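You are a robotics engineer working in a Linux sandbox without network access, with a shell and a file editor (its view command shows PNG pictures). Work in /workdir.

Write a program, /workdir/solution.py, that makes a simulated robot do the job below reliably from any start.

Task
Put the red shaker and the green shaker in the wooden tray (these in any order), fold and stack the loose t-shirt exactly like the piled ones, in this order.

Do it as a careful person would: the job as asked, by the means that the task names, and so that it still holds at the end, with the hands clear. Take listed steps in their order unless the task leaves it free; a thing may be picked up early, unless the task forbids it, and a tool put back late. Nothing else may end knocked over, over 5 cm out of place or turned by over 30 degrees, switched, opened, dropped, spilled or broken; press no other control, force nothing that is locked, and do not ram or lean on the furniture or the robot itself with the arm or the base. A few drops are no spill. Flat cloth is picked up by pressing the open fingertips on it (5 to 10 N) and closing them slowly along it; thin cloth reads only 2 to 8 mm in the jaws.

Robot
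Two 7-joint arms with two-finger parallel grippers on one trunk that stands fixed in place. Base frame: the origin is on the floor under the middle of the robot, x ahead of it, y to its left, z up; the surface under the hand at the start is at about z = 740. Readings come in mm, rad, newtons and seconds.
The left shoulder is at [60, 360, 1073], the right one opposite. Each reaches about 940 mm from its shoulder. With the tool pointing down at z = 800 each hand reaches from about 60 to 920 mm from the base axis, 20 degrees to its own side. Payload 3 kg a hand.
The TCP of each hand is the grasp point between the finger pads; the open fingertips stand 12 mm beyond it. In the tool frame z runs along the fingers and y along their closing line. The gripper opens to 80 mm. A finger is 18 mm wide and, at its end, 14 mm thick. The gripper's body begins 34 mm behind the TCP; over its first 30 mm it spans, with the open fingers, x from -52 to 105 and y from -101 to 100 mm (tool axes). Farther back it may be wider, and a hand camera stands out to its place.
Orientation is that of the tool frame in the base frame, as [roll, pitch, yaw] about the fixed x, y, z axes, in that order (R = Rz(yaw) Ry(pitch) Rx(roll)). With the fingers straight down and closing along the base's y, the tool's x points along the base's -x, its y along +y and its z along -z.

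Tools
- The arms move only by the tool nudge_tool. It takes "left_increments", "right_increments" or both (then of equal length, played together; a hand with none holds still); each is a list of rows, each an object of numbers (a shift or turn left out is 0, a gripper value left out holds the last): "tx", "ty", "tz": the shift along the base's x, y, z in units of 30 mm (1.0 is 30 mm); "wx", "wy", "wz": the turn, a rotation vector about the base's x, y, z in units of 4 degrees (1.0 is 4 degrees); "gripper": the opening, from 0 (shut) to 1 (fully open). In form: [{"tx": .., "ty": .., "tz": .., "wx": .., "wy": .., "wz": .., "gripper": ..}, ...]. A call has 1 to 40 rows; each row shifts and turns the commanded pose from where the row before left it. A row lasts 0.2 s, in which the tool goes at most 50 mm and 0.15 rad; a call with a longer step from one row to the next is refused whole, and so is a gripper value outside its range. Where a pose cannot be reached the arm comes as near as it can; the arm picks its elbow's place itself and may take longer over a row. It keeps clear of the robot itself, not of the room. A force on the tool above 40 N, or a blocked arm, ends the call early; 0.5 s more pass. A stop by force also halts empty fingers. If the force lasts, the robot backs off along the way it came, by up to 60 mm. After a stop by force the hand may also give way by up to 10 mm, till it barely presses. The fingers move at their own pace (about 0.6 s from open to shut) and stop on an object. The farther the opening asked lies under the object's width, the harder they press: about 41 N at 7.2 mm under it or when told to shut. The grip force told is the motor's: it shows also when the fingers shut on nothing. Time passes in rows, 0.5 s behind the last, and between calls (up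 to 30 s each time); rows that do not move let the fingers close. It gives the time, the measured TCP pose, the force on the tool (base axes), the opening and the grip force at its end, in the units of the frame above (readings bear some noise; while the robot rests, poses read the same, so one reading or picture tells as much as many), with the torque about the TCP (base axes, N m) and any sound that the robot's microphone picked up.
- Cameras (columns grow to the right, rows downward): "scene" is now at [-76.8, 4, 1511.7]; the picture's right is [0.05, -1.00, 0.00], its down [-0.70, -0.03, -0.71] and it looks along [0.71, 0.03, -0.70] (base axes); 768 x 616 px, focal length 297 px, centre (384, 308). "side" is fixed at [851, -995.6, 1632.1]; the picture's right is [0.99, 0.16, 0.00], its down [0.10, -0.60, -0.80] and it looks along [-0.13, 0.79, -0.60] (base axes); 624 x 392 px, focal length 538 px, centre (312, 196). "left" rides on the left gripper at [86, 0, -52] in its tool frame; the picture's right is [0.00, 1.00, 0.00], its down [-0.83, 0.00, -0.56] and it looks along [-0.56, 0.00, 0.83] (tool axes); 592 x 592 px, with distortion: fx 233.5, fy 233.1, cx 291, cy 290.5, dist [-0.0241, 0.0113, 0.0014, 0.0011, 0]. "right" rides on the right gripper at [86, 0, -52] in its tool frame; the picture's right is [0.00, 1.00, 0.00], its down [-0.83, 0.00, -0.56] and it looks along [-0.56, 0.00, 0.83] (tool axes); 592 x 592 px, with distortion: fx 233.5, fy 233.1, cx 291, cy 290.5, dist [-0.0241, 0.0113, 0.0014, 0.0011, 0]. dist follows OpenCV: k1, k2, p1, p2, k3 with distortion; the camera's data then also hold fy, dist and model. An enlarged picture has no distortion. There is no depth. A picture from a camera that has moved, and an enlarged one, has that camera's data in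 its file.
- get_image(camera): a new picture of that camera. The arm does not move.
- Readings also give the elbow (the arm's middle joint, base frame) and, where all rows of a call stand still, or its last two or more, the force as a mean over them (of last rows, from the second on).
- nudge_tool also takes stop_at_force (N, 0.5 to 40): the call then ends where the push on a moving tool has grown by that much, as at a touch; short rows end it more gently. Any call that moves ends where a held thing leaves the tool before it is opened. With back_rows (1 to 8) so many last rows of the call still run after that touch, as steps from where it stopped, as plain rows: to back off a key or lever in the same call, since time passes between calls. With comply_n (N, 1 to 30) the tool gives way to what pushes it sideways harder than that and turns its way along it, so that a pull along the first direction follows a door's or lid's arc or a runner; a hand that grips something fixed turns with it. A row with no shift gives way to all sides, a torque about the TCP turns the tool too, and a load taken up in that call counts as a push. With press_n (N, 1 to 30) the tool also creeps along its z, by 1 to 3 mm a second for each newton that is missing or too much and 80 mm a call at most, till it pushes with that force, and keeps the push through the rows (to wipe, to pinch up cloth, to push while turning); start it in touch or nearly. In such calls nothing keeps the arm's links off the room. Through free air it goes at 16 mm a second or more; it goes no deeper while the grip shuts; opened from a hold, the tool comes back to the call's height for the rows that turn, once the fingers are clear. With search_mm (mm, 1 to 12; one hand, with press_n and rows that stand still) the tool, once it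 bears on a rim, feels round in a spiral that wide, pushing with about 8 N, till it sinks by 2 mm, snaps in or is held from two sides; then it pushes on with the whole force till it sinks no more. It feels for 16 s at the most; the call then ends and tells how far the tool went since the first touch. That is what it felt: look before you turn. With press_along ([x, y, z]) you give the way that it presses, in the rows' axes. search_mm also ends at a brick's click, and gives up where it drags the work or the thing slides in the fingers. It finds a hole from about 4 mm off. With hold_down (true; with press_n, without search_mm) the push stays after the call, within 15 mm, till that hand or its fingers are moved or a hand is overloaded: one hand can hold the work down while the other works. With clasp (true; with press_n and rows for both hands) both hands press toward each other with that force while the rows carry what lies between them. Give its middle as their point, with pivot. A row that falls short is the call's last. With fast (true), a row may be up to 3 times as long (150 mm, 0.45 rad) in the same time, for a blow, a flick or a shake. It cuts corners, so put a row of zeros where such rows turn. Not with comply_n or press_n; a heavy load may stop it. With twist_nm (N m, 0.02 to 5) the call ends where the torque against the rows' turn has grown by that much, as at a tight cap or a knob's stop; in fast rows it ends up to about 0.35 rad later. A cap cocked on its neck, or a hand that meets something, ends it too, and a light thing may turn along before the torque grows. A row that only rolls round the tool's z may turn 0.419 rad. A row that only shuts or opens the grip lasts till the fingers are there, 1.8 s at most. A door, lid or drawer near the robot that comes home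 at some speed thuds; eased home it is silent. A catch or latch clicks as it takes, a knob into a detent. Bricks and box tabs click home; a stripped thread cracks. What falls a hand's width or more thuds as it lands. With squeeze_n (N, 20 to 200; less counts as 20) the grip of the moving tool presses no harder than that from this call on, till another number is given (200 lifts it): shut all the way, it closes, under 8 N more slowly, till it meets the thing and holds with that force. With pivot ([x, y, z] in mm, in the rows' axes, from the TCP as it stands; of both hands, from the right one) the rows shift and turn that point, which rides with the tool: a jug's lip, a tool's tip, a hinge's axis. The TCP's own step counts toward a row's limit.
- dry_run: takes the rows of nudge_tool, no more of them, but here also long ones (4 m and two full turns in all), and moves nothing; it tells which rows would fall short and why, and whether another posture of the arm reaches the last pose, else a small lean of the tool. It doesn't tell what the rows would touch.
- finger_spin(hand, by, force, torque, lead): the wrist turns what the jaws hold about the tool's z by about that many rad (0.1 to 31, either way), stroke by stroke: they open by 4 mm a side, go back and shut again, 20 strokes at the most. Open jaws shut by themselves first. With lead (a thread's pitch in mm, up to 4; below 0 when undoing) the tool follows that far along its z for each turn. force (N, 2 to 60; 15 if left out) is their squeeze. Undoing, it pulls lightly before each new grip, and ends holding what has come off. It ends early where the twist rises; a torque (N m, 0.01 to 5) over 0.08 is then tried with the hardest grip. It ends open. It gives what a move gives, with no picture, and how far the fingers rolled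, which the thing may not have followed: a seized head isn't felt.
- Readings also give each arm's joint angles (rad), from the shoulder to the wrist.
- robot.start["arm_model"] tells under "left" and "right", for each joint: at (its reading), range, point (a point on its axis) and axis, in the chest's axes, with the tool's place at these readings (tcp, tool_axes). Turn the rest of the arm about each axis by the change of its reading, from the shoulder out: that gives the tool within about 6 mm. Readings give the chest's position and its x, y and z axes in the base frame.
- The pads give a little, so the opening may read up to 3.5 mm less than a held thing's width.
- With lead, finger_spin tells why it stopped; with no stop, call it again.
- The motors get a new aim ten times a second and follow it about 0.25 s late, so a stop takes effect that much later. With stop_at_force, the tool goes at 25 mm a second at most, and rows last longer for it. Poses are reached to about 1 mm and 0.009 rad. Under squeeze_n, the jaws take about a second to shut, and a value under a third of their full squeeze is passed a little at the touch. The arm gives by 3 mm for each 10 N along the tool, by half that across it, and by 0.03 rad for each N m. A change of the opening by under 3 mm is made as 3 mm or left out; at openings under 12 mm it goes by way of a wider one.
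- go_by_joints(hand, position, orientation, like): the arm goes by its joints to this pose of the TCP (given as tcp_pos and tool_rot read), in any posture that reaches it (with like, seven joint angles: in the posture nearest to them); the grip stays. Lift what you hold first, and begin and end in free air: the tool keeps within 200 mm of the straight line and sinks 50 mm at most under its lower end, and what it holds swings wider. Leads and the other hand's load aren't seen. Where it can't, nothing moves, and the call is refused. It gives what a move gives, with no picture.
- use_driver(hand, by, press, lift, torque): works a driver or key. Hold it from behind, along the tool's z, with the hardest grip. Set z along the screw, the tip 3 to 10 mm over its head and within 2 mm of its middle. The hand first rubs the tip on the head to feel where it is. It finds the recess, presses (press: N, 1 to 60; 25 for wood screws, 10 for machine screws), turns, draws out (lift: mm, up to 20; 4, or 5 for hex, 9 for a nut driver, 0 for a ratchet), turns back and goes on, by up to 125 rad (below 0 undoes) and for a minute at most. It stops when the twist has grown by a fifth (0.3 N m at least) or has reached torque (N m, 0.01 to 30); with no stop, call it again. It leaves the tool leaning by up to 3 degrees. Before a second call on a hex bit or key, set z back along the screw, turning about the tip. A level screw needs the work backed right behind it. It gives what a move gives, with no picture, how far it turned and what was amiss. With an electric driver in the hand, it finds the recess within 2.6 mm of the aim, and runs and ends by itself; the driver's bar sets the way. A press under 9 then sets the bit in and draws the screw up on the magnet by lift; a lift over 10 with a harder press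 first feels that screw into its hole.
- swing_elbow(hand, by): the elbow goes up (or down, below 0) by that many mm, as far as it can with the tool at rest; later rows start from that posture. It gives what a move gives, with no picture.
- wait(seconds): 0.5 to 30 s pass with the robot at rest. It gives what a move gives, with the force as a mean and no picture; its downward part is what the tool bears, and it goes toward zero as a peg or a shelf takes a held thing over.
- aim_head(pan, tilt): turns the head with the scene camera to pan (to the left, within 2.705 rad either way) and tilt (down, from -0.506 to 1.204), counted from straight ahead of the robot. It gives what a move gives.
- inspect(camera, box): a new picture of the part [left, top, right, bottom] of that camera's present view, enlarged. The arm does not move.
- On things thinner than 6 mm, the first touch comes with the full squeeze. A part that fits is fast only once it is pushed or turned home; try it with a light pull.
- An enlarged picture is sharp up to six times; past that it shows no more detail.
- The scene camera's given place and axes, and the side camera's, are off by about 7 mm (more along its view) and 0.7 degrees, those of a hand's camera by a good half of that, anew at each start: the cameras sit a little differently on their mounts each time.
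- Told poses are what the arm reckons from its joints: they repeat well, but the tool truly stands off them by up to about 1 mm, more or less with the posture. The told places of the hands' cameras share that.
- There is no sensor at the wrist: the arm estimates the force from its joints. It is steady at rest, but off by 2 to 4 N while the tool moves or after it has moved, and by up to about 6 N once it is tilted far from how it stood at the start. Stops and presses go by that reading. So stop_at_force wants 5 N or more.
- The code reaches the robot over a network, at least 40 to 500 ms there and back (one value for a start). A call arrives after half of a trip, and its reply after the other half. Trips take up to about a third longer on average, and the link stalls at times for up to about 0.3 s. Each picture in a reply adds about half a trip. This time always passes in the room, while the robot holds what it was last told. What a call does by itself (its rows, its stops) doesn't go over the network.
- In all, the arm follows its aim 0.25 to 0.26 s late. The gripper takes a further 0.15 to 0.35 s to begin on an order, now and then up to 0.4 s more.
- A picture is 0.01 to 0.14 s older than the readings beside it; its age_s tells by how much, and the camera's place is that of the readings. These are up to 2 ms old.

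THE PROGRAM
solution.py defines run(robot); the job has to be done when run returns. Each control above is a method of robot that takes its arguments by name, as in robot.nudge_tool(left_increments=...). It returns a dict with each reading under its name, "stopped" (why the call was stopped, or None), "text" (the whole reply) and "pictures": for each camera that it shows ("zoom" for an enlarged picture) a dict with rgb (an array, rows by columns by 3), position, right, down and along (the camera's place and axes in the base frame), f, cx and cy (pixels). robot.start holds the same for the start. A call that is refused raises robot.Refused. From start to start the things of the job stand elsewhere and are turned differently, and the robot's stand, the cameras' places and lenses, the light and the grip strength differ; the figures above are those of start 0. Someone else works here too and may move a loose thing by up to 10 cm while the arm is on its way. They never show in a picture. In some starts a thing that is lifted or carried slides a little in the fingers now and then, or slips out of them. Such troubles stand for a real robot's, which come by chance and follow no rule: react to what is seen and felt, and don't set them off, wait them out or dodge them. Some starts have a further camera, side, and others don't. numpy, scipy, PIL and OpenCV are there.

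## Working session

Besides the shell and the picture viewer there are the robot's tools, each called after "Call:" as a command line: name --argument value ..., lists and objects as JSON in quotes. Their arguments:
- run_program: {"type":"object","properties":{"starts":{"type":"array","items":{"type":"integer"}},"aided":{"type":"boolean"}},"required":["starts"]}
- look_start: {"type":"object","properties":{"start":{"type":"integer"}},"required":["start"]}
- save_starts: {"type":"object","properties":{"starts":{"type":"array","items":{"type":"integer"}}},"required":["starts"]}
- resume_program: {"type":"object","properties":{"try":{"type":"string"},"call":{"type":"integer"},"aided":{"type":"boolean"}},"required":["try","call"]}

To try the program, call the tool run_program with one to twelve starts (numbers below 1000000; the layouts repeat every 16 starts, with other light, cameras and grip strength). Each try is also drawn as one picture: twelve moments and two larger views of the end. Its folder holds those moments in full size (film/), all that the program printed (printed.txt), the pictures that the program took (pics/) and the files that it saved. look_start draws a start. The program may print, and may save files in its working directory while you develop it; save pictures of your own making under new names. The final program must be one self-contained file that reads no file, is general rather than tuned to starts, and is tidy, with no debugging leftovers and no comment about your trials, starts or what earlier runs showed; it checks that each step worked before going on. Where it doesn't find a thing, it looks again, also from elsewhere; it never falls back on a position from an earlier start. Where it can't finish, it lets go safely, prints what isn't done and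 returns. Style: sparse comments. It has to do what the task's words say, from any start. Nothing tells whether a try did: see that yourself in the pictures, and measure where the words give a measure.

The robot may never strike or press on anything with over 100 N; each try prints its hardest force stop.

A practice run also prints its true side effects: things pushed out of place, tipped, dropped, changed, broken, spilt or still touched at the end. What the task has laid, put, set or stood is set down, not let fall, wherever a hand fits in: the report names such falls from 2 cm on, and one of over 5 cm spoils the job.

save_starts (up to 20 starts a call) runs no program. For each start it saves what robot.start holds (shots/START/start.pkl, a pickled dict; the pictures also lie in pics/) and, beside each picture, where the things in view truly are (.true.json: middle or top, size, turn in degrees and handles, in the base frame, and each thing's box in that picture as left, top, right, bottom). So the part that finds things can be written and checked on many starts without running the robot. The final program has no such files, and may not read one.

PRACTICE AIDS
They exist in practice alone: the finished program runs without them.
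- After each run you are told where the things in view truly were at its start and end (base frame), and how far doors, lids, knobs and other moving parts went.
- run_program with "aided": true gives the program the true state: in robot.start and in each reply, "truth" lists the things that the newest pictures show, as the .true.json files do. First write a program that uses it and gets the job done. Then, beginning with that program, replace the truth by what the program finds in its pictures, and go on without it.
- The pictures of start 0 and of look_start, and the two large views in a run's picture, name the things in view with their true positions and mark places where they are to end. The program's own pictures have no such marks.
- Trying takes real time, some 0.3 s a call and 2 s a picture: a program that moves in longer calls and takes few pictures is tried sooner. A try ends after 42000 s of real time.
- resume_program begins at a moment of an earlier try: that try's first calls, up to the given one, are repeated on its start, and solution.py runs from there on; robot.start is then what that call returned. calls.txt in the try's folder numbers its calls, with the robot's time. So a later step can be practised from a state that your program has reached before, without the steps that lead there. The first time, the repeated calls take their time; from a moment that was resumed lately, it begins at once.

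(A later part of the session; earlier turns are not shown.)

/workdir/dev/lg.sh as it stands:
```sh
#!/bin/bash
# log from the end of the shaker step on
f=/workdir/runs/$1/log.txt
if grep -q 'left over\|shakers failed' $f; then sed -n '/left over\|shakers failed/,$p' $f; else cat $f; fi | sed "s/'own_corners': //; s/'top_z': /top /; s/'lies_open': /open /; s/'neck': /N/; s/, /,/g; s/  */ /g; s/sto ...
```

View /workdir/tmp/m.png

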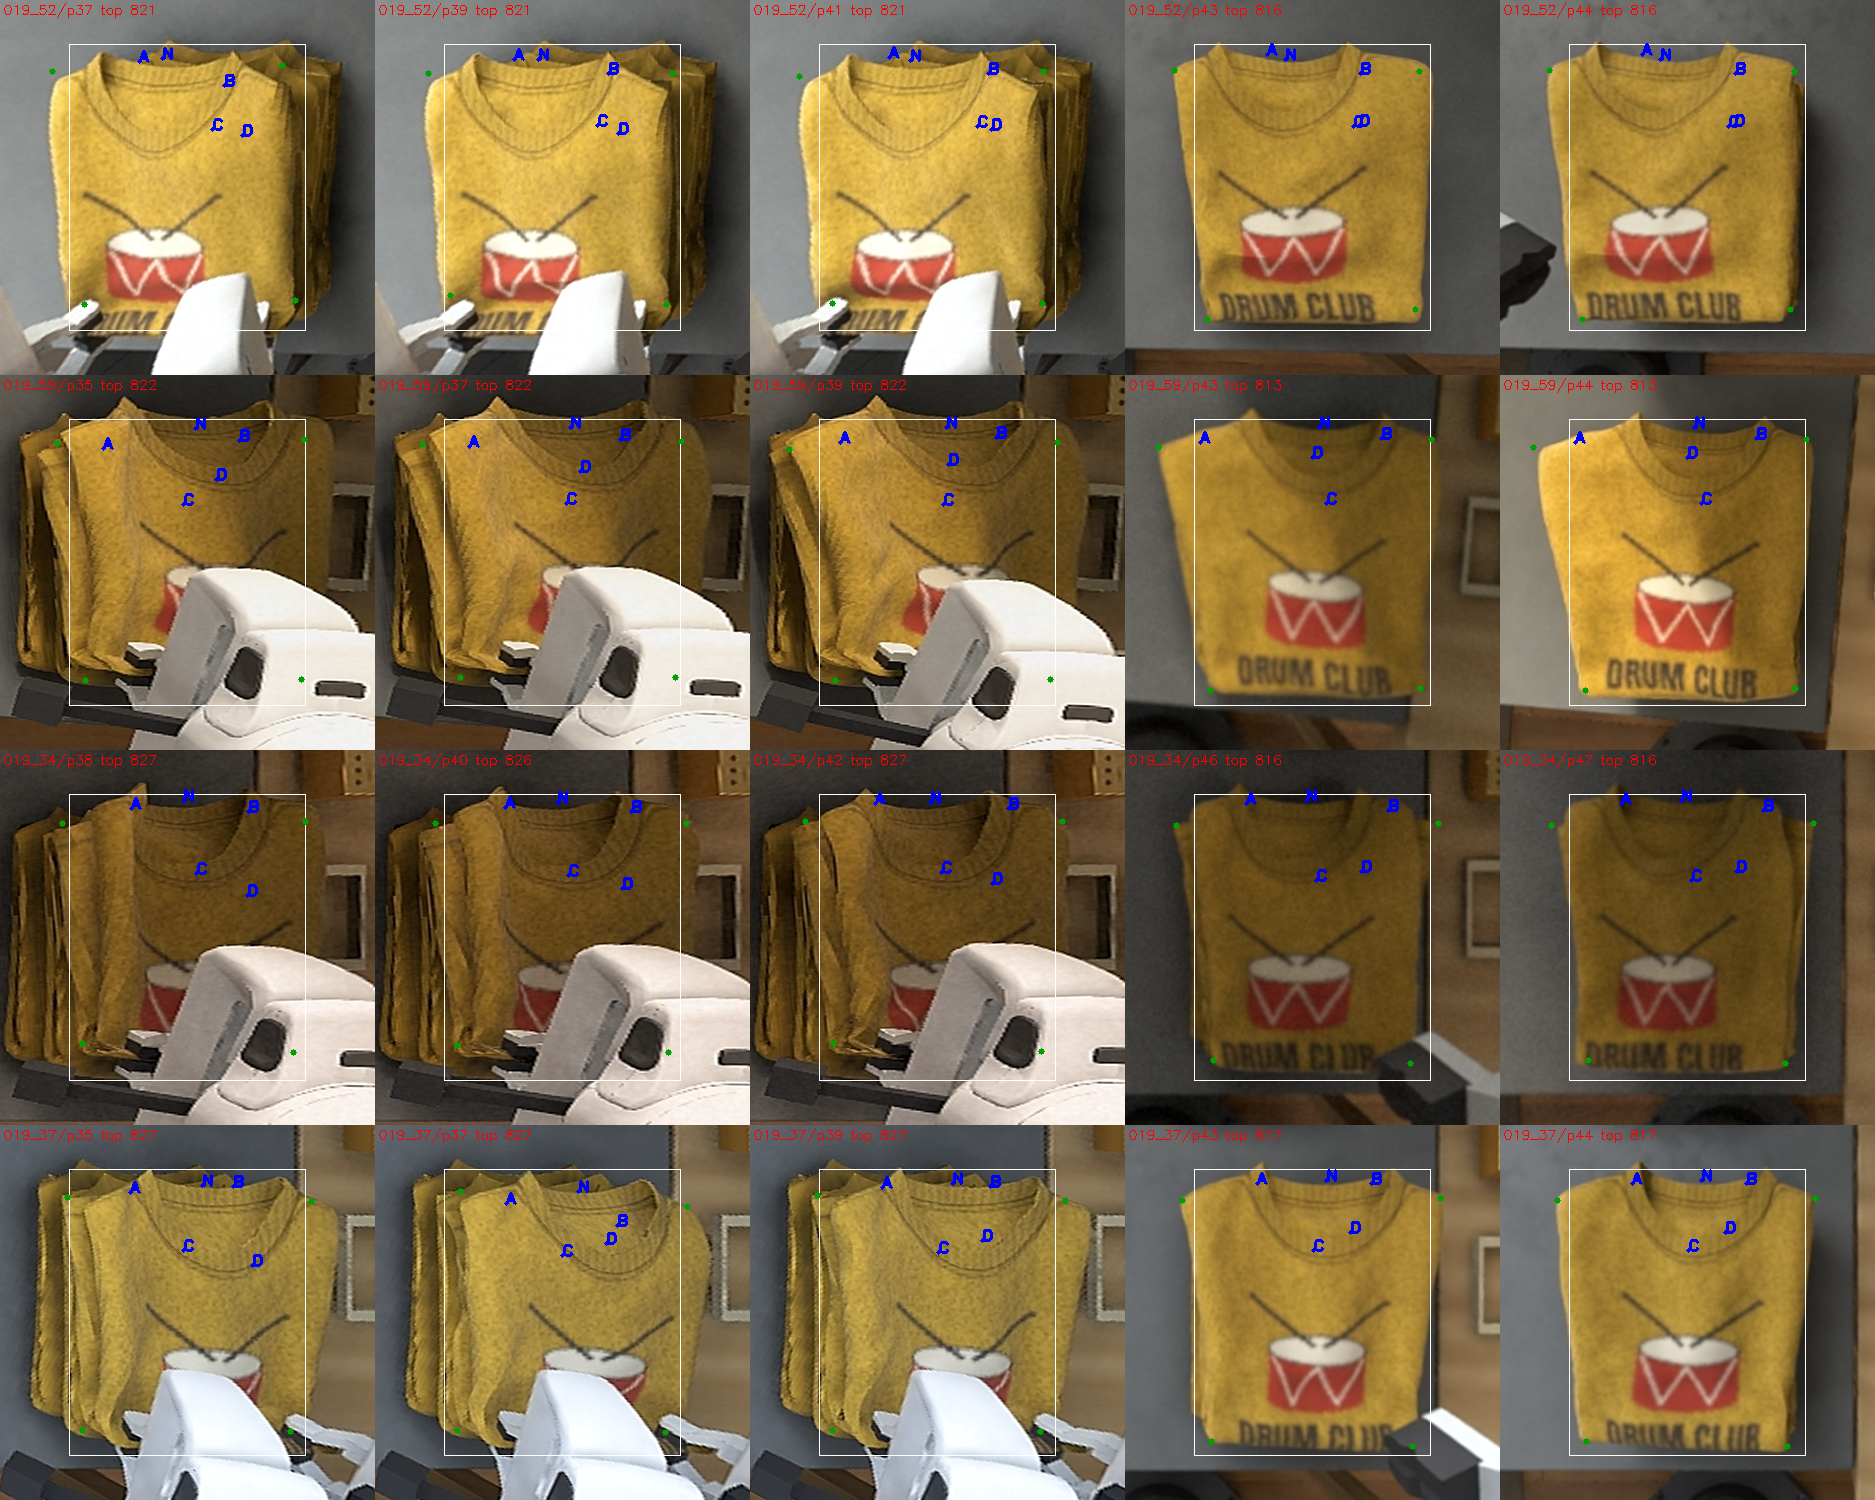

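```bash
cd /workdir && dev/lg.sh 019_start47 210 | grep -vE "travel|pressed|follow| down |dry" | cut -c1-210 | head -90; python dev/seq.py 5 2.0 019_start47
```

```text
[94.7|181] left over []
[94.7|181] variant {'rounds': 6,'leeway': 30,'hem': -2,'peel': -110,'trials': ['diag','tilt','arc','wide']}
[100.5|191] p21 right {top 813,[[558,26,741],[521,82,741],[497,116,745],[610,-38,741]],open 0.24,N[533,146,741]}
[108.6|206] p22 right {top 813,[[558,26,741],[521,82,741],[497,116,745],[610,-38,741]],open 0.24,N[533,146,741]}
[112.1|212] p23 scene {top 813,[[558,26,741],[521,82,741],[497,116,745],[610,-38,741]],open 0.24,N[533,146,741]}
[112.1|212] pile [ 446.23 -403.29] 0.09654700701566728 [100.34 89.3 ] 35.0 room -306.02653856724874 435.8746637084523 mark [-55.4 1.61]
[112.1|214] p24 scene {top 813,[[558,26,741],[521,82,741],[497,116,745],[610,-38,741]],open 0.24,N[533,146,741]}
[112.1|214] fit any score 294 origin [ 275.73 -118.91] angle 49 matched 0.18 area 37
[118.8|226] p25 left {top 813,[[558,26,741],[521,82,741],[497,116,745],[610,-38,741]],open 0.24,N[533,146,741]}
[118.8|226] tips [array([637.,-63.]),array([564.,-73.]),array([459.,-24.]),array([428., 57.]),array([497.,162.]),array([563.,147.])] known []
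[132.8|409] shut [] l[623. -47. 754.] o6.8 f11 F[-1.4 -2.9 6.7]
[146.4|591] p26 scene {top 792,[[481,110,742],[592,-111,742],[468,-90,741],[510,282,747]],open 0.41,N[449,80,745]}
[146.4|591] ends [500. 298.97] [array([ 594.,-111.]),array([ 437.,-112.]),array([404.,-56.]),array([388., 38.]),array([539.,328.])]
[156.8|667] shut [] l[501. 299. 755.] o5.4 f22 F[ 0.5 -2. 5.3] r[588. -98. 754.] o3.4 f22 F[-1.8 0.5 8.5]
[162.3|760] taut 403.3019972187443 -> 482.78809812875835 l[ 370. 291. 1123.] o5.4 f22 F[-1.3 -3.8 -0.2] r[ 370. -192. 1123.] o3.2 f22 F[ 0.5 1. -0.1]
[172.4|861] p27 scene {top 774,[[553,42,742],[707,-183,743],[396,-42,748],[690,261,749]],open 0.65,N[491,201,742]}
[172.4|861] fit any score 742 origin [799.18 -64.78] angle 140 matched 0.45 area 100
[172.4|861] side 1 hem 0 False collar 0.97 0.50 shoulder 1 1.00 turn 0.10
[172.4|861] side -1 hem 0 False collar 0.46 0.97 shoulder 1 0.75 turn 0.10
[189.5|1051] shut [] l[683. 261. 757.] o6.3 f13 F[-1.5 -5.1 6.8] r[420. -34. 755.] o4.1 f8 F[1.3 1. 7.1]
[195.3|1180] taut 392.02856360175963 -> 434.30003348125 l[ 370. 266. 1121.] o5.4 f22 F[-0.9 -4.5 -1.4] r[ 370. -168. 1120.] o4.1 f8 F[-0.1 3.1 0.1]
[211.2|1429] p28 scene {top 773,[[432,233,742],[402,-61,742],[685,-179,752],[678,260,757]],open 0.68,N[606,69,746]}
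[211.2|1430] fit any score 998 origin [415.87 84.97] angle 357 matched 0.60 area 104
[211.2|1430] side 1 hem 1 False collar 0.00 0.00 shoulder 0 None
[211.2|1430] side -1 hem 1 False collar 0.00 0.00 shoulder 0 None
[224.0|1578] shut [] l[444. 213. 755.] o3.8 f22 F[-2.6 -2. 7.1] r[422. -46. 755.] o4.0 f22 F[ 0.7 -0.3 6. ]
[224.0|1578] hem way 10 55 1.09 460 [ 581.34 -194.17] [532.37 293.87] [399.95 280.59 762.83 0.11 0.06 0.01]
[246.9|1868] p29 scene {top 774,[[684,319,741],[385,302,742],[401,0,741],[736,19,741]],open 0.9,N[573,-102,742]}
[246.9|1868] fit opened score 1378 origin [533.67 311.76] angle -84 matched 0.76 area 136
[246.9|1869] side 1 hem 3 True collar 1.00 1.00 shoulder 0 1.00 turn 0.02
[246.9|1869] side -1 hem 3 True collar 1.00 1.00 shoulder 0 1.00 turn -0.02
[262.8|2031] shut [] l[613. 300. 755.] o5.9 f3 F[-1. -3.6 7.1] r[652. -73. 755.] o3.8 f18 F[ 0.6 -1.3 7.4]
[267.5|2109] stretched 374.27165491463154 -> 395.0 {'right': 26.0,'left': 44} l[ 698. 179. 1103.] o3.8 f23 F[-0.8 -2.4 0.6] r[ 698. -216. 1104.] o3.8 f18 F[ 0.6 0.8 -1. ]
[267.5|2113] p30 scene {top 1105,[[708,198,1047],[700,197,869],[679,-129,773],[720,-139,961]],open 0.14,N[695,-230,1018]}
[267.5|2113] fit hanging score 1353 origin [1020.85 189.47] angle -91 matched 0.87 area 111
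[267.5|2113] hanging print 481 [258.15 4.18] holds [[10.0,71.0],[405.0,78.0]] beyond 23 low edge [-154.29 -152.77 -158.14]
[283.7|2304] p31 scene {top 769,[[608,200,742],[545,204,742],[641,-111,741],[509,-134,754]],open 0.5,N[556,-224,742]}
[283.7|2304] fit strip score 1298 origin [570.91 199.91] angle -92 matched 0.99 area 73
[283.7|2304] widths [(10,np.float64(-86.0),np.float64(94.0)),(65,np.float64(-87.0),np.float64(87.0)),(120,np.float64(-89.0),np.float64(84.0)),(175,np.float64(-90.0),np.float64(83.0)),(230,np.float64(-88.0),np.f
[290.1|2319] p32 right {top 769,[[608,200,742],[545,204,742],[641,-111,741],[509,-134,754]],open 0.5,N[556,-224,742]}
[314.0|2648] shut [] l[623. -7. 758.] o4.9 f21 F[ 2. -1.1 7.7] r[501. -1. 759.] o8.1 f10 F[ 1.2 2.9 10.4]
[314.0|2648] stacking drag 50 span 122.7878955798725 {'left': 54,'right': 54}
[321.3|2857] STATE p34 hang ABCDN [[1,74,-189],[-18,-72,-195],[-15,34,-142],[12,5,-159],[32,3,-201]] corners [[-37,104,-173],[-35,-96,-183],[57,-64,-171],[58,97,-173]] [4.3,7.0]
[324.8|2965] STATE p35 diag ABCDN [[90,84,5],[100,-73,11],[41,42,8],[76,8,6],[112,5,1]] corners [[-92,85,13],[-91,-87,24],[90,-105,10],[87,121,8]] [4.3,7.0]
[328.7|3065] STATE p36 hang ABCDN [[3,76,-190],[0,-73,-198],[-12,33,-144],[7,12,-165],[26,6,-201]] corners [[-27,110,-175],[-22,-99,-176],[38,-87,-166],[51,116,-166]] [4.3,6.8]
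[332.8|3167] STATE p37 tilt ABCDN [[94,88,3],[103,-71,10],[48,32,4],[81,24,7],[113,7,1]] corners [[-90,83,12],[-91,-86,24],[92,-103,11],[79,131,-4]] [4.3,6.8]
[336.6|3264] STATE p38 hang ABCDN [[1,80,-191],[-1,-73,-199],[-11,23,-151],[2,17,-170],[22,7,-204]] corners [[-32,112,-176],[-24,-99,-177],[32,-97,-160],[38,126,-166]] [4.3,6.8]
[340.3|3354] STATE p39 arc ABCDN [[92,94,3],[102,-73,9],[57,27,5],[79,24,12],[112,9,1]] corners [[-79,95,8],[-91,-86,25],[92,-104,8],[78,133,-6]] [4.3,6.8]
[344.2|3445] STATE p40 hang ABCDN [[6,83,-190],[2,-73,-199],[-8,19,-154],[4,20,-171],[22,7,-203]] corners [[-32,112,-176],[-20,-99,-166],[36,-97,-159],[42,127,-165]] [4.3,6.8]
[348.1|3538] STATE p41 wide ABCDN [[93,94,3],[102,-76,6],[57,20,5],[82,28,8],[112,9,1]] corners [[-78,98,6],[-89,-90,26],[92,-107,5],[80,133,-6]] [4.3,6.8]
[352.0|3654] STATE p42 hang ABCDN [[5,84,-190],[-1,-76,-198],[-9,13,-155],[0,22,-172],[18,7,-204]] corners [[-31,112,-175],[-21,-101,-165],[34,-101,-170],[40,127,-164]] [4.3,6.8]
[355.5|3737] on pile l[ 351. -345. 815.] o4.3 f22 F[-1.2 -2.8 0. ] r[ 364. -477. 815.] o6.8 f8 F[0.5 1.6 0.2]
[372.3|3851] p43 right {top 820,[[529,-304,785],[554,-470,786],[505,-382,787],[525,-373,789]],open 0.31,N[557,-384,783]}
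[380.5|3872] p44 right {top 820,[[529,-304,785],[554,-470,786],[505,-382,787],[525,-373,789]],open 0.31,N[557,-384,783]}
[384.3|3882] p45 scene {top 820,[[529,-304,785],[554,-470,786],[505,-382,787],[525,-373,789]],open 0.31,N[557,-384,783]}
[384.3|3884] stack [ 2.85 -0.2 ] -0.05 height 31.0 mark [2.83 6.51] sides [40.02 18.76] ends [10.75 9.66]
[399.0|4196] shut [] r[ 486. -400. 802.] o8.6 f7 F[0.6 0.4 6.8]
[414.8|4395] p47 scene {top 820,[[546,89,742],[512,0,742],[522,42,768],[544,46,774]],open 0.18,N[540,27,761]}
[414.8|4395] fit any score 190 origin [ 647.56 -258.09] angle 142 matched 0.18 area 25
[421.6|4410] p48 left {top 820,[[546,89,742],[512,0,742],[522,42,768],[544,46,774]],open 0.18,N[540,27,761]}
[421.6|4410] tips [array([549.,117.]),array([544.,-55.]),array([573., 3.]),array([562., 61.]),array([479.,-67.]),array([437., 87.]),array([406., -8.])] known []
[431.2|4542] shut [] l[536. 98. 762.] o5.8 f22 F[ 0.5 -5.2 8.3]
[444.7|4724] p49 scene {top 799,[[442,-31,742],[559,-63,742],[482,94,741],[499,296,744]],open 0.32,N[482,309,742]}
[444.7|4724] ends [500. 298.97] [array([564.,-72.]),array([606.,-46.]),array([442.,-30.]),array([609.,111.]),array([596.,160.]),array([527.,348.]),array([461.,298.])]
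[459.4|4907] shut [] l[500. 298. 758.] o7.9 f15 F[ 0.4 -2.9 6.4] r[567. -58. 755.] o6.1 f8 F[3.1 1. 5.7]
[465.6|5043] taut 359.6812312899094 -> 433.85224949845343 l[ 370. 266. 1121.] o7.7 f14 F[-0.9 -7.9 -1. ] r[ 370. -168. 1122.] o4.5 f22 F[ 1.9 4.3 -0.1]
[475.6|5167] p50 scene {top 793,[[480,4,742],[689,-159,757],[507,60,741],[697,235,746]],open 0.46,N[660,262,742]}
[475.6|5167] fit any score 615 origin [589.12 -94.44] angle 57 matched 0.31 area 70
[475.6|5167] side 1 hem 0 False collar 0.38 0.00 shoulder 0 None
[475.6|5167] side -1 hem 0 False collar 0.00 0.59 shoulder 0 None
[482.5|5185] p51 left {top 793,[[480,4,742],[689,-159,757],[507,60,741],[697,235,746]],open 0.46,N[660,262,742]}
[482.5|5185] tips [array([710.,292.]),array([619.,243.]),array([716.,177.]),array([ 707.,-149.]),array([485., 7.]),array([714.,104.])] known []
[492.4|5353] shut [] l[700. 272. 756.] o2.5 f22 F[-0.5 -2.8 4.8]
[505.8|5526] p52 scene {top 781,[[567,-84,764],[574,-139,744],[435,50,741],[450,197,744]],open 0.4,N[513,293,742]}
[505.8|5526] ends [500. 298.97] [array([ 585.,-139.]),array([428.,-80.]),array([431., 56.]),array([578.,147.]),array([565.,201.]),array([466.,264.]),array([525.,331.])]
[517.8|5622] shut [] l[501. 300. 755.] o3.4 f22 F[ 1.7 -2.8 7.3] r[ 579. -126. 755.] o2.5 f22 F[-1.4 0.2 7. ]
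[522.5|5693] taut 429.89646317467583 -> 490.0 l[ 370. 294. 1122.] o3.4 f22 F[-1.6 -4.4 -0.5] r[ 370. -195. 1123.] o2.5 f22 F[0.9 3.5 0.1]
[528.7|5762] Traceback (most recent call last):
 File "solution.py",line 1712,in run
 shirt.run()
 ~~~~~~~~~^^
 File "solution.py",line 1370,in run
 raise Trouble('the t-shirt could not be folded neatly')
<run_path>.Trouble: the t-shirt could not be folded neatly

[532.4|5771] p53 scene {top 781,[[453,-24,745],[699,-197,742],[495,50,742],[591,280,747]],open 0.55,N[656,256,742]}
[532.4|5771] end [{'name': 'yellow t-shirt','centre': [626.0,79.0,747.0],'corners': [[578.0,281.0,749.0],[444.0,-17.0,742.0],[709.0,-196.0,747.0],[709.0,290.0,751.0]],top 781.0},{'name': 'folded yellow t-shirt'
```

View /workdir/tmp/m.png

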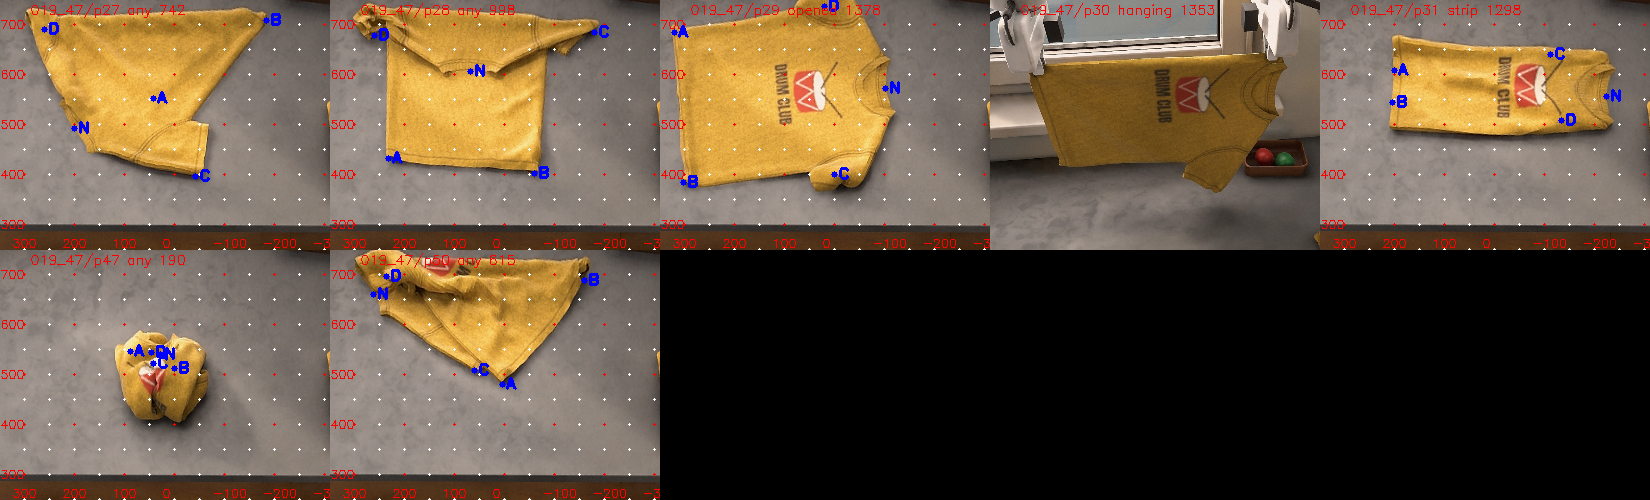

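```bash
cd /workdir && grep -nE "stopped|told" runs/019_start52/log.txt | grep -v "as much as was asked" | cut -c1-260; echo; sed -n '/fit strip/,$p' runs/019_start52/log.txt | grep -E "push|follow|pile|stack|shut|pressed|down" | cut -c1-230; for s in 59 34 37 47 41; do echo == $s; grep -nE "stopped|told" runs/019_start$s/log.txt | grep -v "as much as was asked" | cut -c1-220; done; python dev/seq.py 7 2.0 019_start52 019_start59 019_start34 019_start37
```

```text
15:[41.5|74] right told [ 498.87 -367.51  732.      0.      0.      0.  ] off [ 1.53 -0.59 20.6  -0.   -0.01 -0.  ] stopped in row 8 (right hand): the force on the tool passed its limit at 40 N (the readings are from after the []
69:[171.2|626] left told [500.   165.49 759.3   -1.7   -0.    -0.  ] off [ 1.6  -0.49 -7.2   0.   -0.    0.  ]  []
139:[371.8|3035] left told [ 640.47 -362.65  993.5    -1.53    0.38   -0.82] off [-1.57  0.65 -6.5  -0.01 -0.   -0.01]  []

[332.4|2452] pushed 130 stopped in row 4 (right hand): the force on the tool changed by as much as was asked; the commanded pose now lies on the row's line, as far along as the tool got [  0.11 -12.05   0.88  -0.     0.    -0.  ] 
[344.9|2483] follow [ 500.38 -437.79    0.02] 2.6434387729115985
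[344.9|2485] follow [ 500.01 -439.71    0.03] 3.3554124225594637
[354.8|2527] down l[617. -52. 762.] o53.5 f0 F[ 0.5 -0.5  0.7] r[487. -54. 762.] o54.0 f0 F[ 1.1 -0.3  0.6]
[356.7|2575] pressed {'left': np.float64(4.7), 'right': np.float64(4.9)} l[617. -52. 758.] o53.5 f0 F[ 2.2 -0.8  7.1] r[489. -54. 759.] o54.0 f0 F[-1.9  0.5  8.5]
[365.5|2871] shut [] l[616. -53. 758.] o7.6 f15 F[ 0.6  1.9 10.7] r[490. -54. 759.] o7.0 f16 F[-0.6 -2.1  9.4]
[365.5|2871] stacking drag 30 span 126.74065942701202 {'left': 54, 'right': 54}
[398.9|3759] on pile l[ 412. -371.  814.] o7.0 f13 F[ 2.3 -1.8 -0.1] r[ 414. -507.  815.] o6.4 f13 F[-0.2  1.3  2.1]
[429.1|3880] stack [4.46 6.19] -0.00 height 31.0 mark [ 6.16 17.43] sides [19.39  3.28] ends [8.17 5.28]
[444.0|3975] pushed -116.68576974890462 None [0. 0. 0. 0. 0. 0.] r[ 505. -431.  764.] o79.8 f0 F[1.2 1.5 1.8]
[454.3|3997] follow [ 498.19 -531.26   -0.1 ] 5.729949631976871
[454.3|3997] pushed back 16.781070144590927
== 59
71:[178.3|617] left told [594.47 596.01 759.2   -1.66  -0.    -0.  ] off [-0.07  0.49 -7.1  -0.   -0.    0.  ]  []
129:[359.1|2894] right told [ 767.39 -155.6   992.6     1.67   -0.03    0.35] off [-0.39 -1.1  -7.1  -0.    0.01  0.  ]  []
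== 34
107:[275.6|1909] left told [721.31 449.54 764.77  -3.04  -0.07  -0.01] off [-0.21  1.36 -0.37  0.   -0.    0.  ]  []
108:[275.6|1909] right told [456.12 419.03 766.11   0.1    0.25   0.36] off [ 0.48 -6.03 -0.41 -0.    0.   -0.  ]  ['ow 4 (row 4: the arm is stretched; short by 6.0 mm and 0.0 rad)']
138:[366.4|3077] left told [761.42 -86.98 994.55  -1.56   0.08  -0.4 ] off [-1.82 -0.52 -6.35 -0.   -0.01 -0.01]  []
139:[366.4|3077] right told [ 760.55 -211.35  994.78    1.58    0.01    0.35] off [-0.45 -1.55 -7.48 -0.01  0.01 -0.01]  []
== 37
127:[355.7|3156] right told [ 757.93 -202.53  994.35    1.58    0.01    0.35] off [ 0.07 -1.37 -7.45 -0.01  0.01 -0.  ]  []
== 47
== 41
```

View /workdir/tmp/m.png

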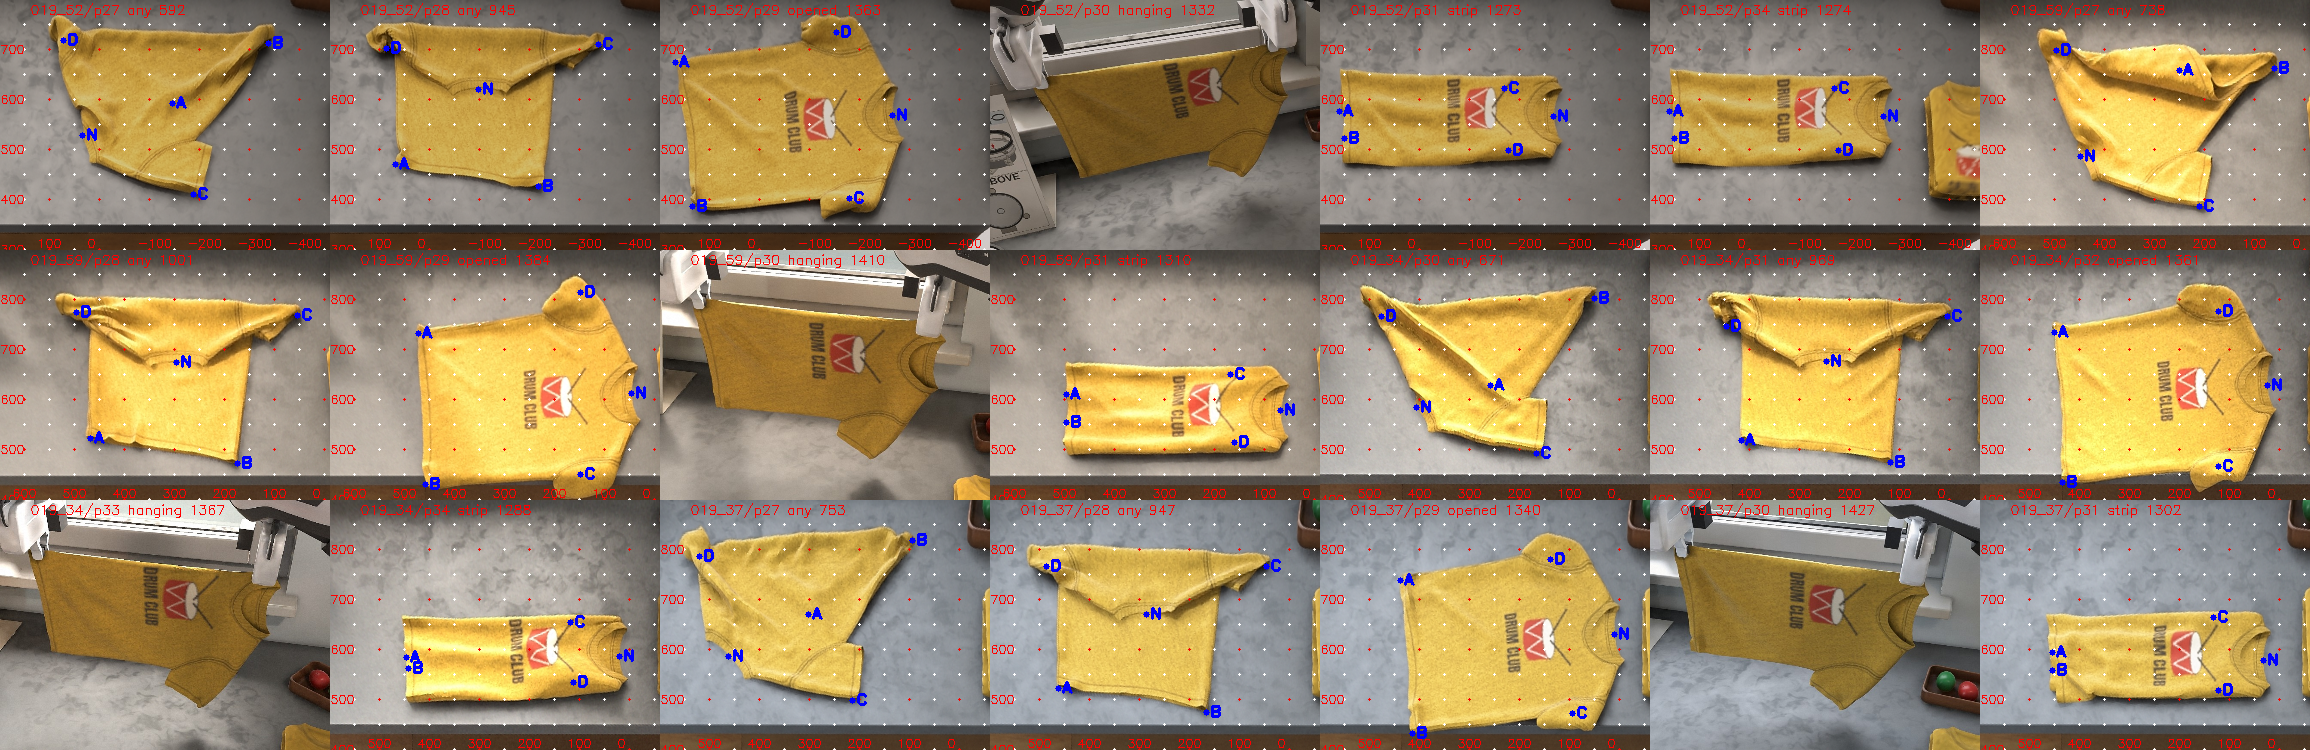

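```bash
cd /workdir && cat src/a2_calib.py src/b_shakers.py
```

```text
# ---------------------------------------------------------------- camera calibration

class Grid:
    """A map of a level surface, x along its rows' index and y along its columns'."""

    def __init__(self, low, high, cell):
        self.low, self.cell = np.asarray(low, float), cell
        self.shape = tuple(np.ceil((np.asarray(high) - low) / cell).astype(int))
        self.xy = self.place(np.stack(np.indices(self.shape), -1))

    def place(self, index):
        return self.low + np.asarray(index) * self.cell

    def index(self, xy):
        return (np.asarray(xy)[..., :2] - self.low) / self.cell

    def points(self, z):
        return np.dstack([self.xy, np.full(self.shape, z)])

    def sample(self, picture, image, z):
        pixels = picture.project(self.points(z)).astype(np.float32)
        return cv2.remap(image.astype(np.float32), pixels[..., 0], pixels[..., 1], cv2.INTER_LINEAR)

    def at(self, image, xy, outside=0.0):
        index = np.moveaxis(self.index(xy), -1, 0)
        return ndimage.map_coordinates(image, index, np.float32, order=1, cval=outside)

    def fill(self, polygon):
        corners = np.round(self.index(polygon)[:, ::-1] * 16).astype(np.int32)
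        return cv2.fillPoly(np.zeros(self.shape, np.uint8), [corners], 1, shift=4) > 0


def texture_map(picture, grid, z, on_hand):
    """The picture's fine texture seen from above, and where it can be trusted."""
    usable = np.ones(picture.light.shape, np.float32)
    if on_hand:
        usable[int(picture.centre[1] + 0.22 * picture.focal[1]):] = 0
    away = grid.points(z) - picture.origin
    steep = -away[..., 2] > 0.5 * np.linalg.norm(away, axis=-1)
    valid = (grid.sample(picture, usable, z) > 0.99) & steep & (away @ picture.axes[2] > 50)
    light = grid.sample(picture, picture.light, z)
    fine = cv2.GaussianBlur(light, (0, 0), 0.8) - cv2.GaussianBlur(light, (0, 0), 4)
    return fine, cv2.erode(valid.astype(np.uint8), np.ones((31, 31), np.uint8), borderValue=0)


def matches(grid, first, second, search, half=12):
    """Places of the same small patches in two texture maps."""
    (a, valid_a), (b, valid_b) = first, second
    both = valid_a & valid_b
    rim = half + search + 1
    both[:rim] = both[-rim:] = both[:, :rim] = both[:, -rim:] = 0
    corners = cv2.goodFeaturesToTrack(np.tanh(a * 25), 70, 0.02, 14, mask=both, blockSize=9)
    pairs = []
    for j, i in [] if corners is None else corners[:, 0].astype(int):
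        patch = a[i - half:i + half + 1, j - half:j + half + 1]
        area = b[i - rim + 1:i + rim, j - rim + 1:j + rim]
        score = cv2.matchTemplate(area, patch, cv2.TM_CCOEFF_NORMED)
        k, m = np.unravel_index(score.argmax(), score.shape)
        if score[k, m] < 0.7 or not (0 < k < 2 * search and 0 < m < 2 * search):
            continue
        lines = score[k - 1:k + 2, m], score[k, m - 1:m + 2]
        fraction = [0.5 * (s[0] - s[2]) / min(s[0] - 2 * s[1] + s[2], -1e-6) for s in lines]
        pairs.append([grid.place([i, j]), grid.place(np.array([i + k, j + m]) - search + fraction)])
    return np.array(pairs).reshape(-1, 2, 2)


def sight_lines(views, grid, table, search):
    """Pairs of views, and the rays (in each camera's own axes) along which they see the same patch."""
    maps = [texture_map(p, grid, table, name in HANDS) for name, p in views]
    which, local = [], []
    for i in range(len(views)):
        for j in range(i):
            for pair in matches(grid, maps[i], maps[j], search):
                which.append((i, j))
                local.append([views[k][1].axes @ unit(np.append(xy, table) - views[k][1].origin)
                              for k, xy in zip((i, j), pair)])
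    return np.array(which), np.array(local)


def calibrate(views, grid, table):
    """Each camera's mounting error (mm and rad, in its own axes), from rays that have to meet."""
    names = sorted({name for name, _ in views})
    spread = np.array([[3.0, 3.0, 4.0, 0.006, 0.006, 0.006] if n in HANDS else [7, 7, 10, 0.012, 0.012, 0.012]
                       for n in names])

    def mounts(v):
        return dict(zip(names, v.reshape(-1, 6) * spread))

    def corrected(v):
        return [(name, p.corrected(mounts(v)[name])) for name, p in views]

    def gaps(v):
        pictures = [p for _, p in corrected(v)]
        origins, axes = np.array([p.origin for p in pictures])[which], np.array([p.axes for p in pictures])[which]
        rays = np.einsum('nki,nkij->nkj', local, axes)
        hits = origins[..., :2] + rays[..., :2] * (table - origins[..., 2:]) / rays[..., 2:]
        across = np.cross(rays[:, 0], rays[:, 1])
        across /= np.linalg.norm(across, axis=1, keepdims=True)
        return np.sum((origins[:, 0] - origins[:, 1]) * across, 1), hits[:, 0] - hits[:, 1]

    def residuals(v):
        gap, offset = gaps(v)
        return np.concatenate([meet * gap / 1.5, (flat[:, None] * offset / 2).ravel(), v])

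    v = np.zeros(spread.size)
    for search, scales in ((34, ((10, 0), (6, 0), (3, 0), (1.5, 0), (1, 6), (1, 3))),
                           (16, ((3, 0), (1.5, 6), (1, 3), (0.7, 2), (0.7, 1.2), (0.7, 1.2)))):
        which, local = sight_lines(corrected(v), grid, table, search)
        for scale, level in scales if len(which) >= 40 else ():
            gap, offset = gaps(v)
            meet = 1 / (1 + (gap / scale) ** 2)
            flat = 1 / (1 + np.sum(offset ** 2, 1) / level ** 2) if level else np.zeros(len(gap))
            v = optimize.least_squares(residuals, v, max_nfev=4).x
    gap, offset = gaps(v); log('calib', len(gap), 'meet', (np.abs(gap) < 1).sum(), 'flat', (np.linalg.norm(offset, axis=1) < 1.5).sum(), v)  # DEV
    return mounts(v)

# ---------------------------------------------------------------- shakers

EGG_RADIUS, EGG_HALF_LENGTH, EGG_GRIP_ABOVE = 21.0, 27.5, 4.0
TRAY_HEIGHT, TRAY_WALL = 35.0, 5.0
BALL = np.array([[math.cos(a), math.sin(a) * math.cos(b), math.sin(a) * math.sin(b)]
                 for a in np.linspace(0, math.pi, 17) for b in np.linspace(0, 2 * math.pi, 24, endpoint=False)])


def find_egg(picture, colour, table, near=None):
    """The patch of that colour which has a shaker's size and does not lie on cloth."""
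    best, best_cost = None, 1.0
    yellow = picture.colour('yellow')
    for blob in picture.blobs(picture.colour(colour), table + EGG_RADIUS):
        slant = -unit(np.append(blob.centre, blob.z) - picture.origin)[2]
        size = blob.area * slant / (math.pi * EGG_RADIUS * (EGG_RADIUS + EGG_HALF_LENGTH) / 2)
        if not (0.3 < size < 1.6 and blob.whole and slant > 0.4) or blob.share_around(yellow) > 0.5:
            continue
        on_table = blob.share_around(picture.colour('grey') | picture.colour('brown') | yellow)
        cost = abs(math.log(size)) * 0.6 + 2 * (1 - blob.solidity) + (1 - on_table)
        if near is not None:
            cost += max(0.0, np.linalg.norm(blob.centre - near) - 130) / 200
        if cost < best_cost:
            best, best_cost = blob, cost
    return best


def fit_egg(blob):
    """The middle of a lying egg's thickest part and the direction of its long axis."""
    def model(v):
        points = BALL * [EGG_HALF_LENGTH, EGG_RADIUS, EGG_RADIUS] * v[3]
        points[:, 0] += v[4] * (np.abs(points[:, 0]) / EGG_HALF_LENGTH - 1)
        return placed(points, v[:2], v[2], blob.z)

    v, _ = min((blob.fit(model, [*blob.centre, a, 1.0, 0.0]) for a in (0.0, 1.05, 2.1)), key=lambda r: r[1])
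    return v[:2] - 0.5 * np.clip(v[4], -4, 4) * heading(v[2]), v[2]


class Tray:
    def __init__(self, blob, table):
        corner = 14.0
        arcs = np.array([heading(a) for a in np.linspace(0.01, 2 * math.pi + 0.01, 32, endpoint=False)])

        def model(v):
            rings = [np.sign(arcs) * (v[3:5] - corner - inset) + corner * arcs for inset in (0.0, 4.0)]
            points = [np.column_stack([r, np.full(len(r), z)]) for r, z in zip(rings, (TRAY_HEIGHT, 0.0))]
            return placed(np.vstack(points), v[:2], v[2], table)

        centre, sides, degrees = cv2.minAreaRect(blob.outline.astype(np.float32))
        v, self.misfit = blob.fit(model, [*centre, math.radians(degrees), sides[0] / 2, sides[1] / 2])
        self.centre, self.angle, self.half = v[:2], v[2], v[3:5]
        if self.half[0] < self.half[1]:
            self.angle, self.half = self.angle + math.pi / 2, self.half[::-1]

    def room(self, points):
        """How far points lie inside the walls."""
        return (self.half - TRAY_WALL - np.abs(relative(points, self.centre, self.angle))).min(-1)


def find_tray(picture, table, near=None):
    grey, brown = picture.colour('grey'), picture.colour('brown')
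    mask = brown | picture.colour('red') | picture.colour('green')
    mask = cv2.morphologyEx(mask.astype(np.uint8), cv2.MORPH_CLOSE, np.ones((5, 5), np.uint8))
    trays = []
    for blob in picture.blobs(mask, table + TRAY_HEIGHT, least=100):
        if not (9000 < blob.area < 36000 and blob.solidity > 0.8 and blob.whole):
            continue
        if near is not None and np.linalg.norm(blob.centre - near) > 220:
            continue
        if blob.share_inside(brown) > 0.45 and blob.share_around(grey) > 0.55:
            trays.append(Tray(blob, table))
    trays = [t for t in trays if t.misfit < 5 and t.half[1] > 35]
    return min(trays, key=lambda t: t.misfit, default=None)


def egg_releases(bench, hand, tray, other):
    """Poses for setting an egg down in the tray, those first that leave it and the fingers most room."""
    arms = bench.arms
    ring = np.array([heading(a) for a in np.linspace(0, 2 * math.pi, 16, endpoint=False)])
    fingers = [(u, s * v) for u in (-13, 0, 13) for v in (24, 41) for s in (-1, 1)]
    footprint = np.vstack([ring * [EGG_HALF_LENGTH, EGG_RADIUS], 9 * ring[::4], fingers])
    grid = np.stack(np.meshgrid(np.arange(-48, 49, 3.0), np.arange(-30, 31, 3.0)), -1).reshape(-1, 2)
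    offsets = placed(grid, np.zeros(2), tray.angle)
    outward = arms.bearing(hand, tray.centre)
    farther = offsets @ heading(outward)
    options = []
    for way in outward + np.radians(np.arange(-90, 91, 7.5)):
        points = tray.centre + offsets[:, None] + placed(footprint, np.zeros(2), way)
        room = tray.room(points).min(1)
        if other is None:
            score = np.minimum(room, 5) + 0.12 * np.abs(grid[:, 0]) + 0.06 * farther
        else:
            apart = np.linalg.norm(points - other, axis=-1).min(1) - EGG_RADIUS - 3
            score = np.minimum(np.minimum(room, 6), 0.5 * apart + 2) + 0.02 * (room + apart)
        for degrees, camera_up in ((0, False), (8, False), (15, False), (20, True), (25, True), (30, True), (35, True)):
            if degrees and abs(way - outward) > 1.1 or camera_up and SIDE[hand] * (outward - way) > 0.14:
                continue
            lean = math.radians(degrees)
            resting = TRAY_WALL + math.hypot(EGG_RADIUS * math.cos(lean), EGG_HALF_LENGTH * math.sin(lean))
            p = pose(tray.centre - EGG_GRIP_ABOVE * math.sin(lean) * heading(way), 0.0,
                     way - camera_up * SIDE[hand] * math.pi, lean * heading(way))
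            hull = rotation(p).apply(HAND_HULL)
            p[2] = bench.table + max(resting + 2 + EGG_GRIP_ABOVE * math.cos(lean), TRAY_HEIGHT + 3 - hull[:, 2].min())
            possible = (arms.slack(hand, p) - farther > 4) & (p[0] + offsets[:, 0] + hull[:, 0].max() < bench.back)
            value = np.where(possible, score - 3 * lean - 0.5 * abs(way - outward), -np.inf)
            if value.max() > -12:
                options.append((value.max(), shifted(p, offsets[value.argmax()])))
    return [p for _, p in sorted(options, key=lambda o: -o[0])]
```

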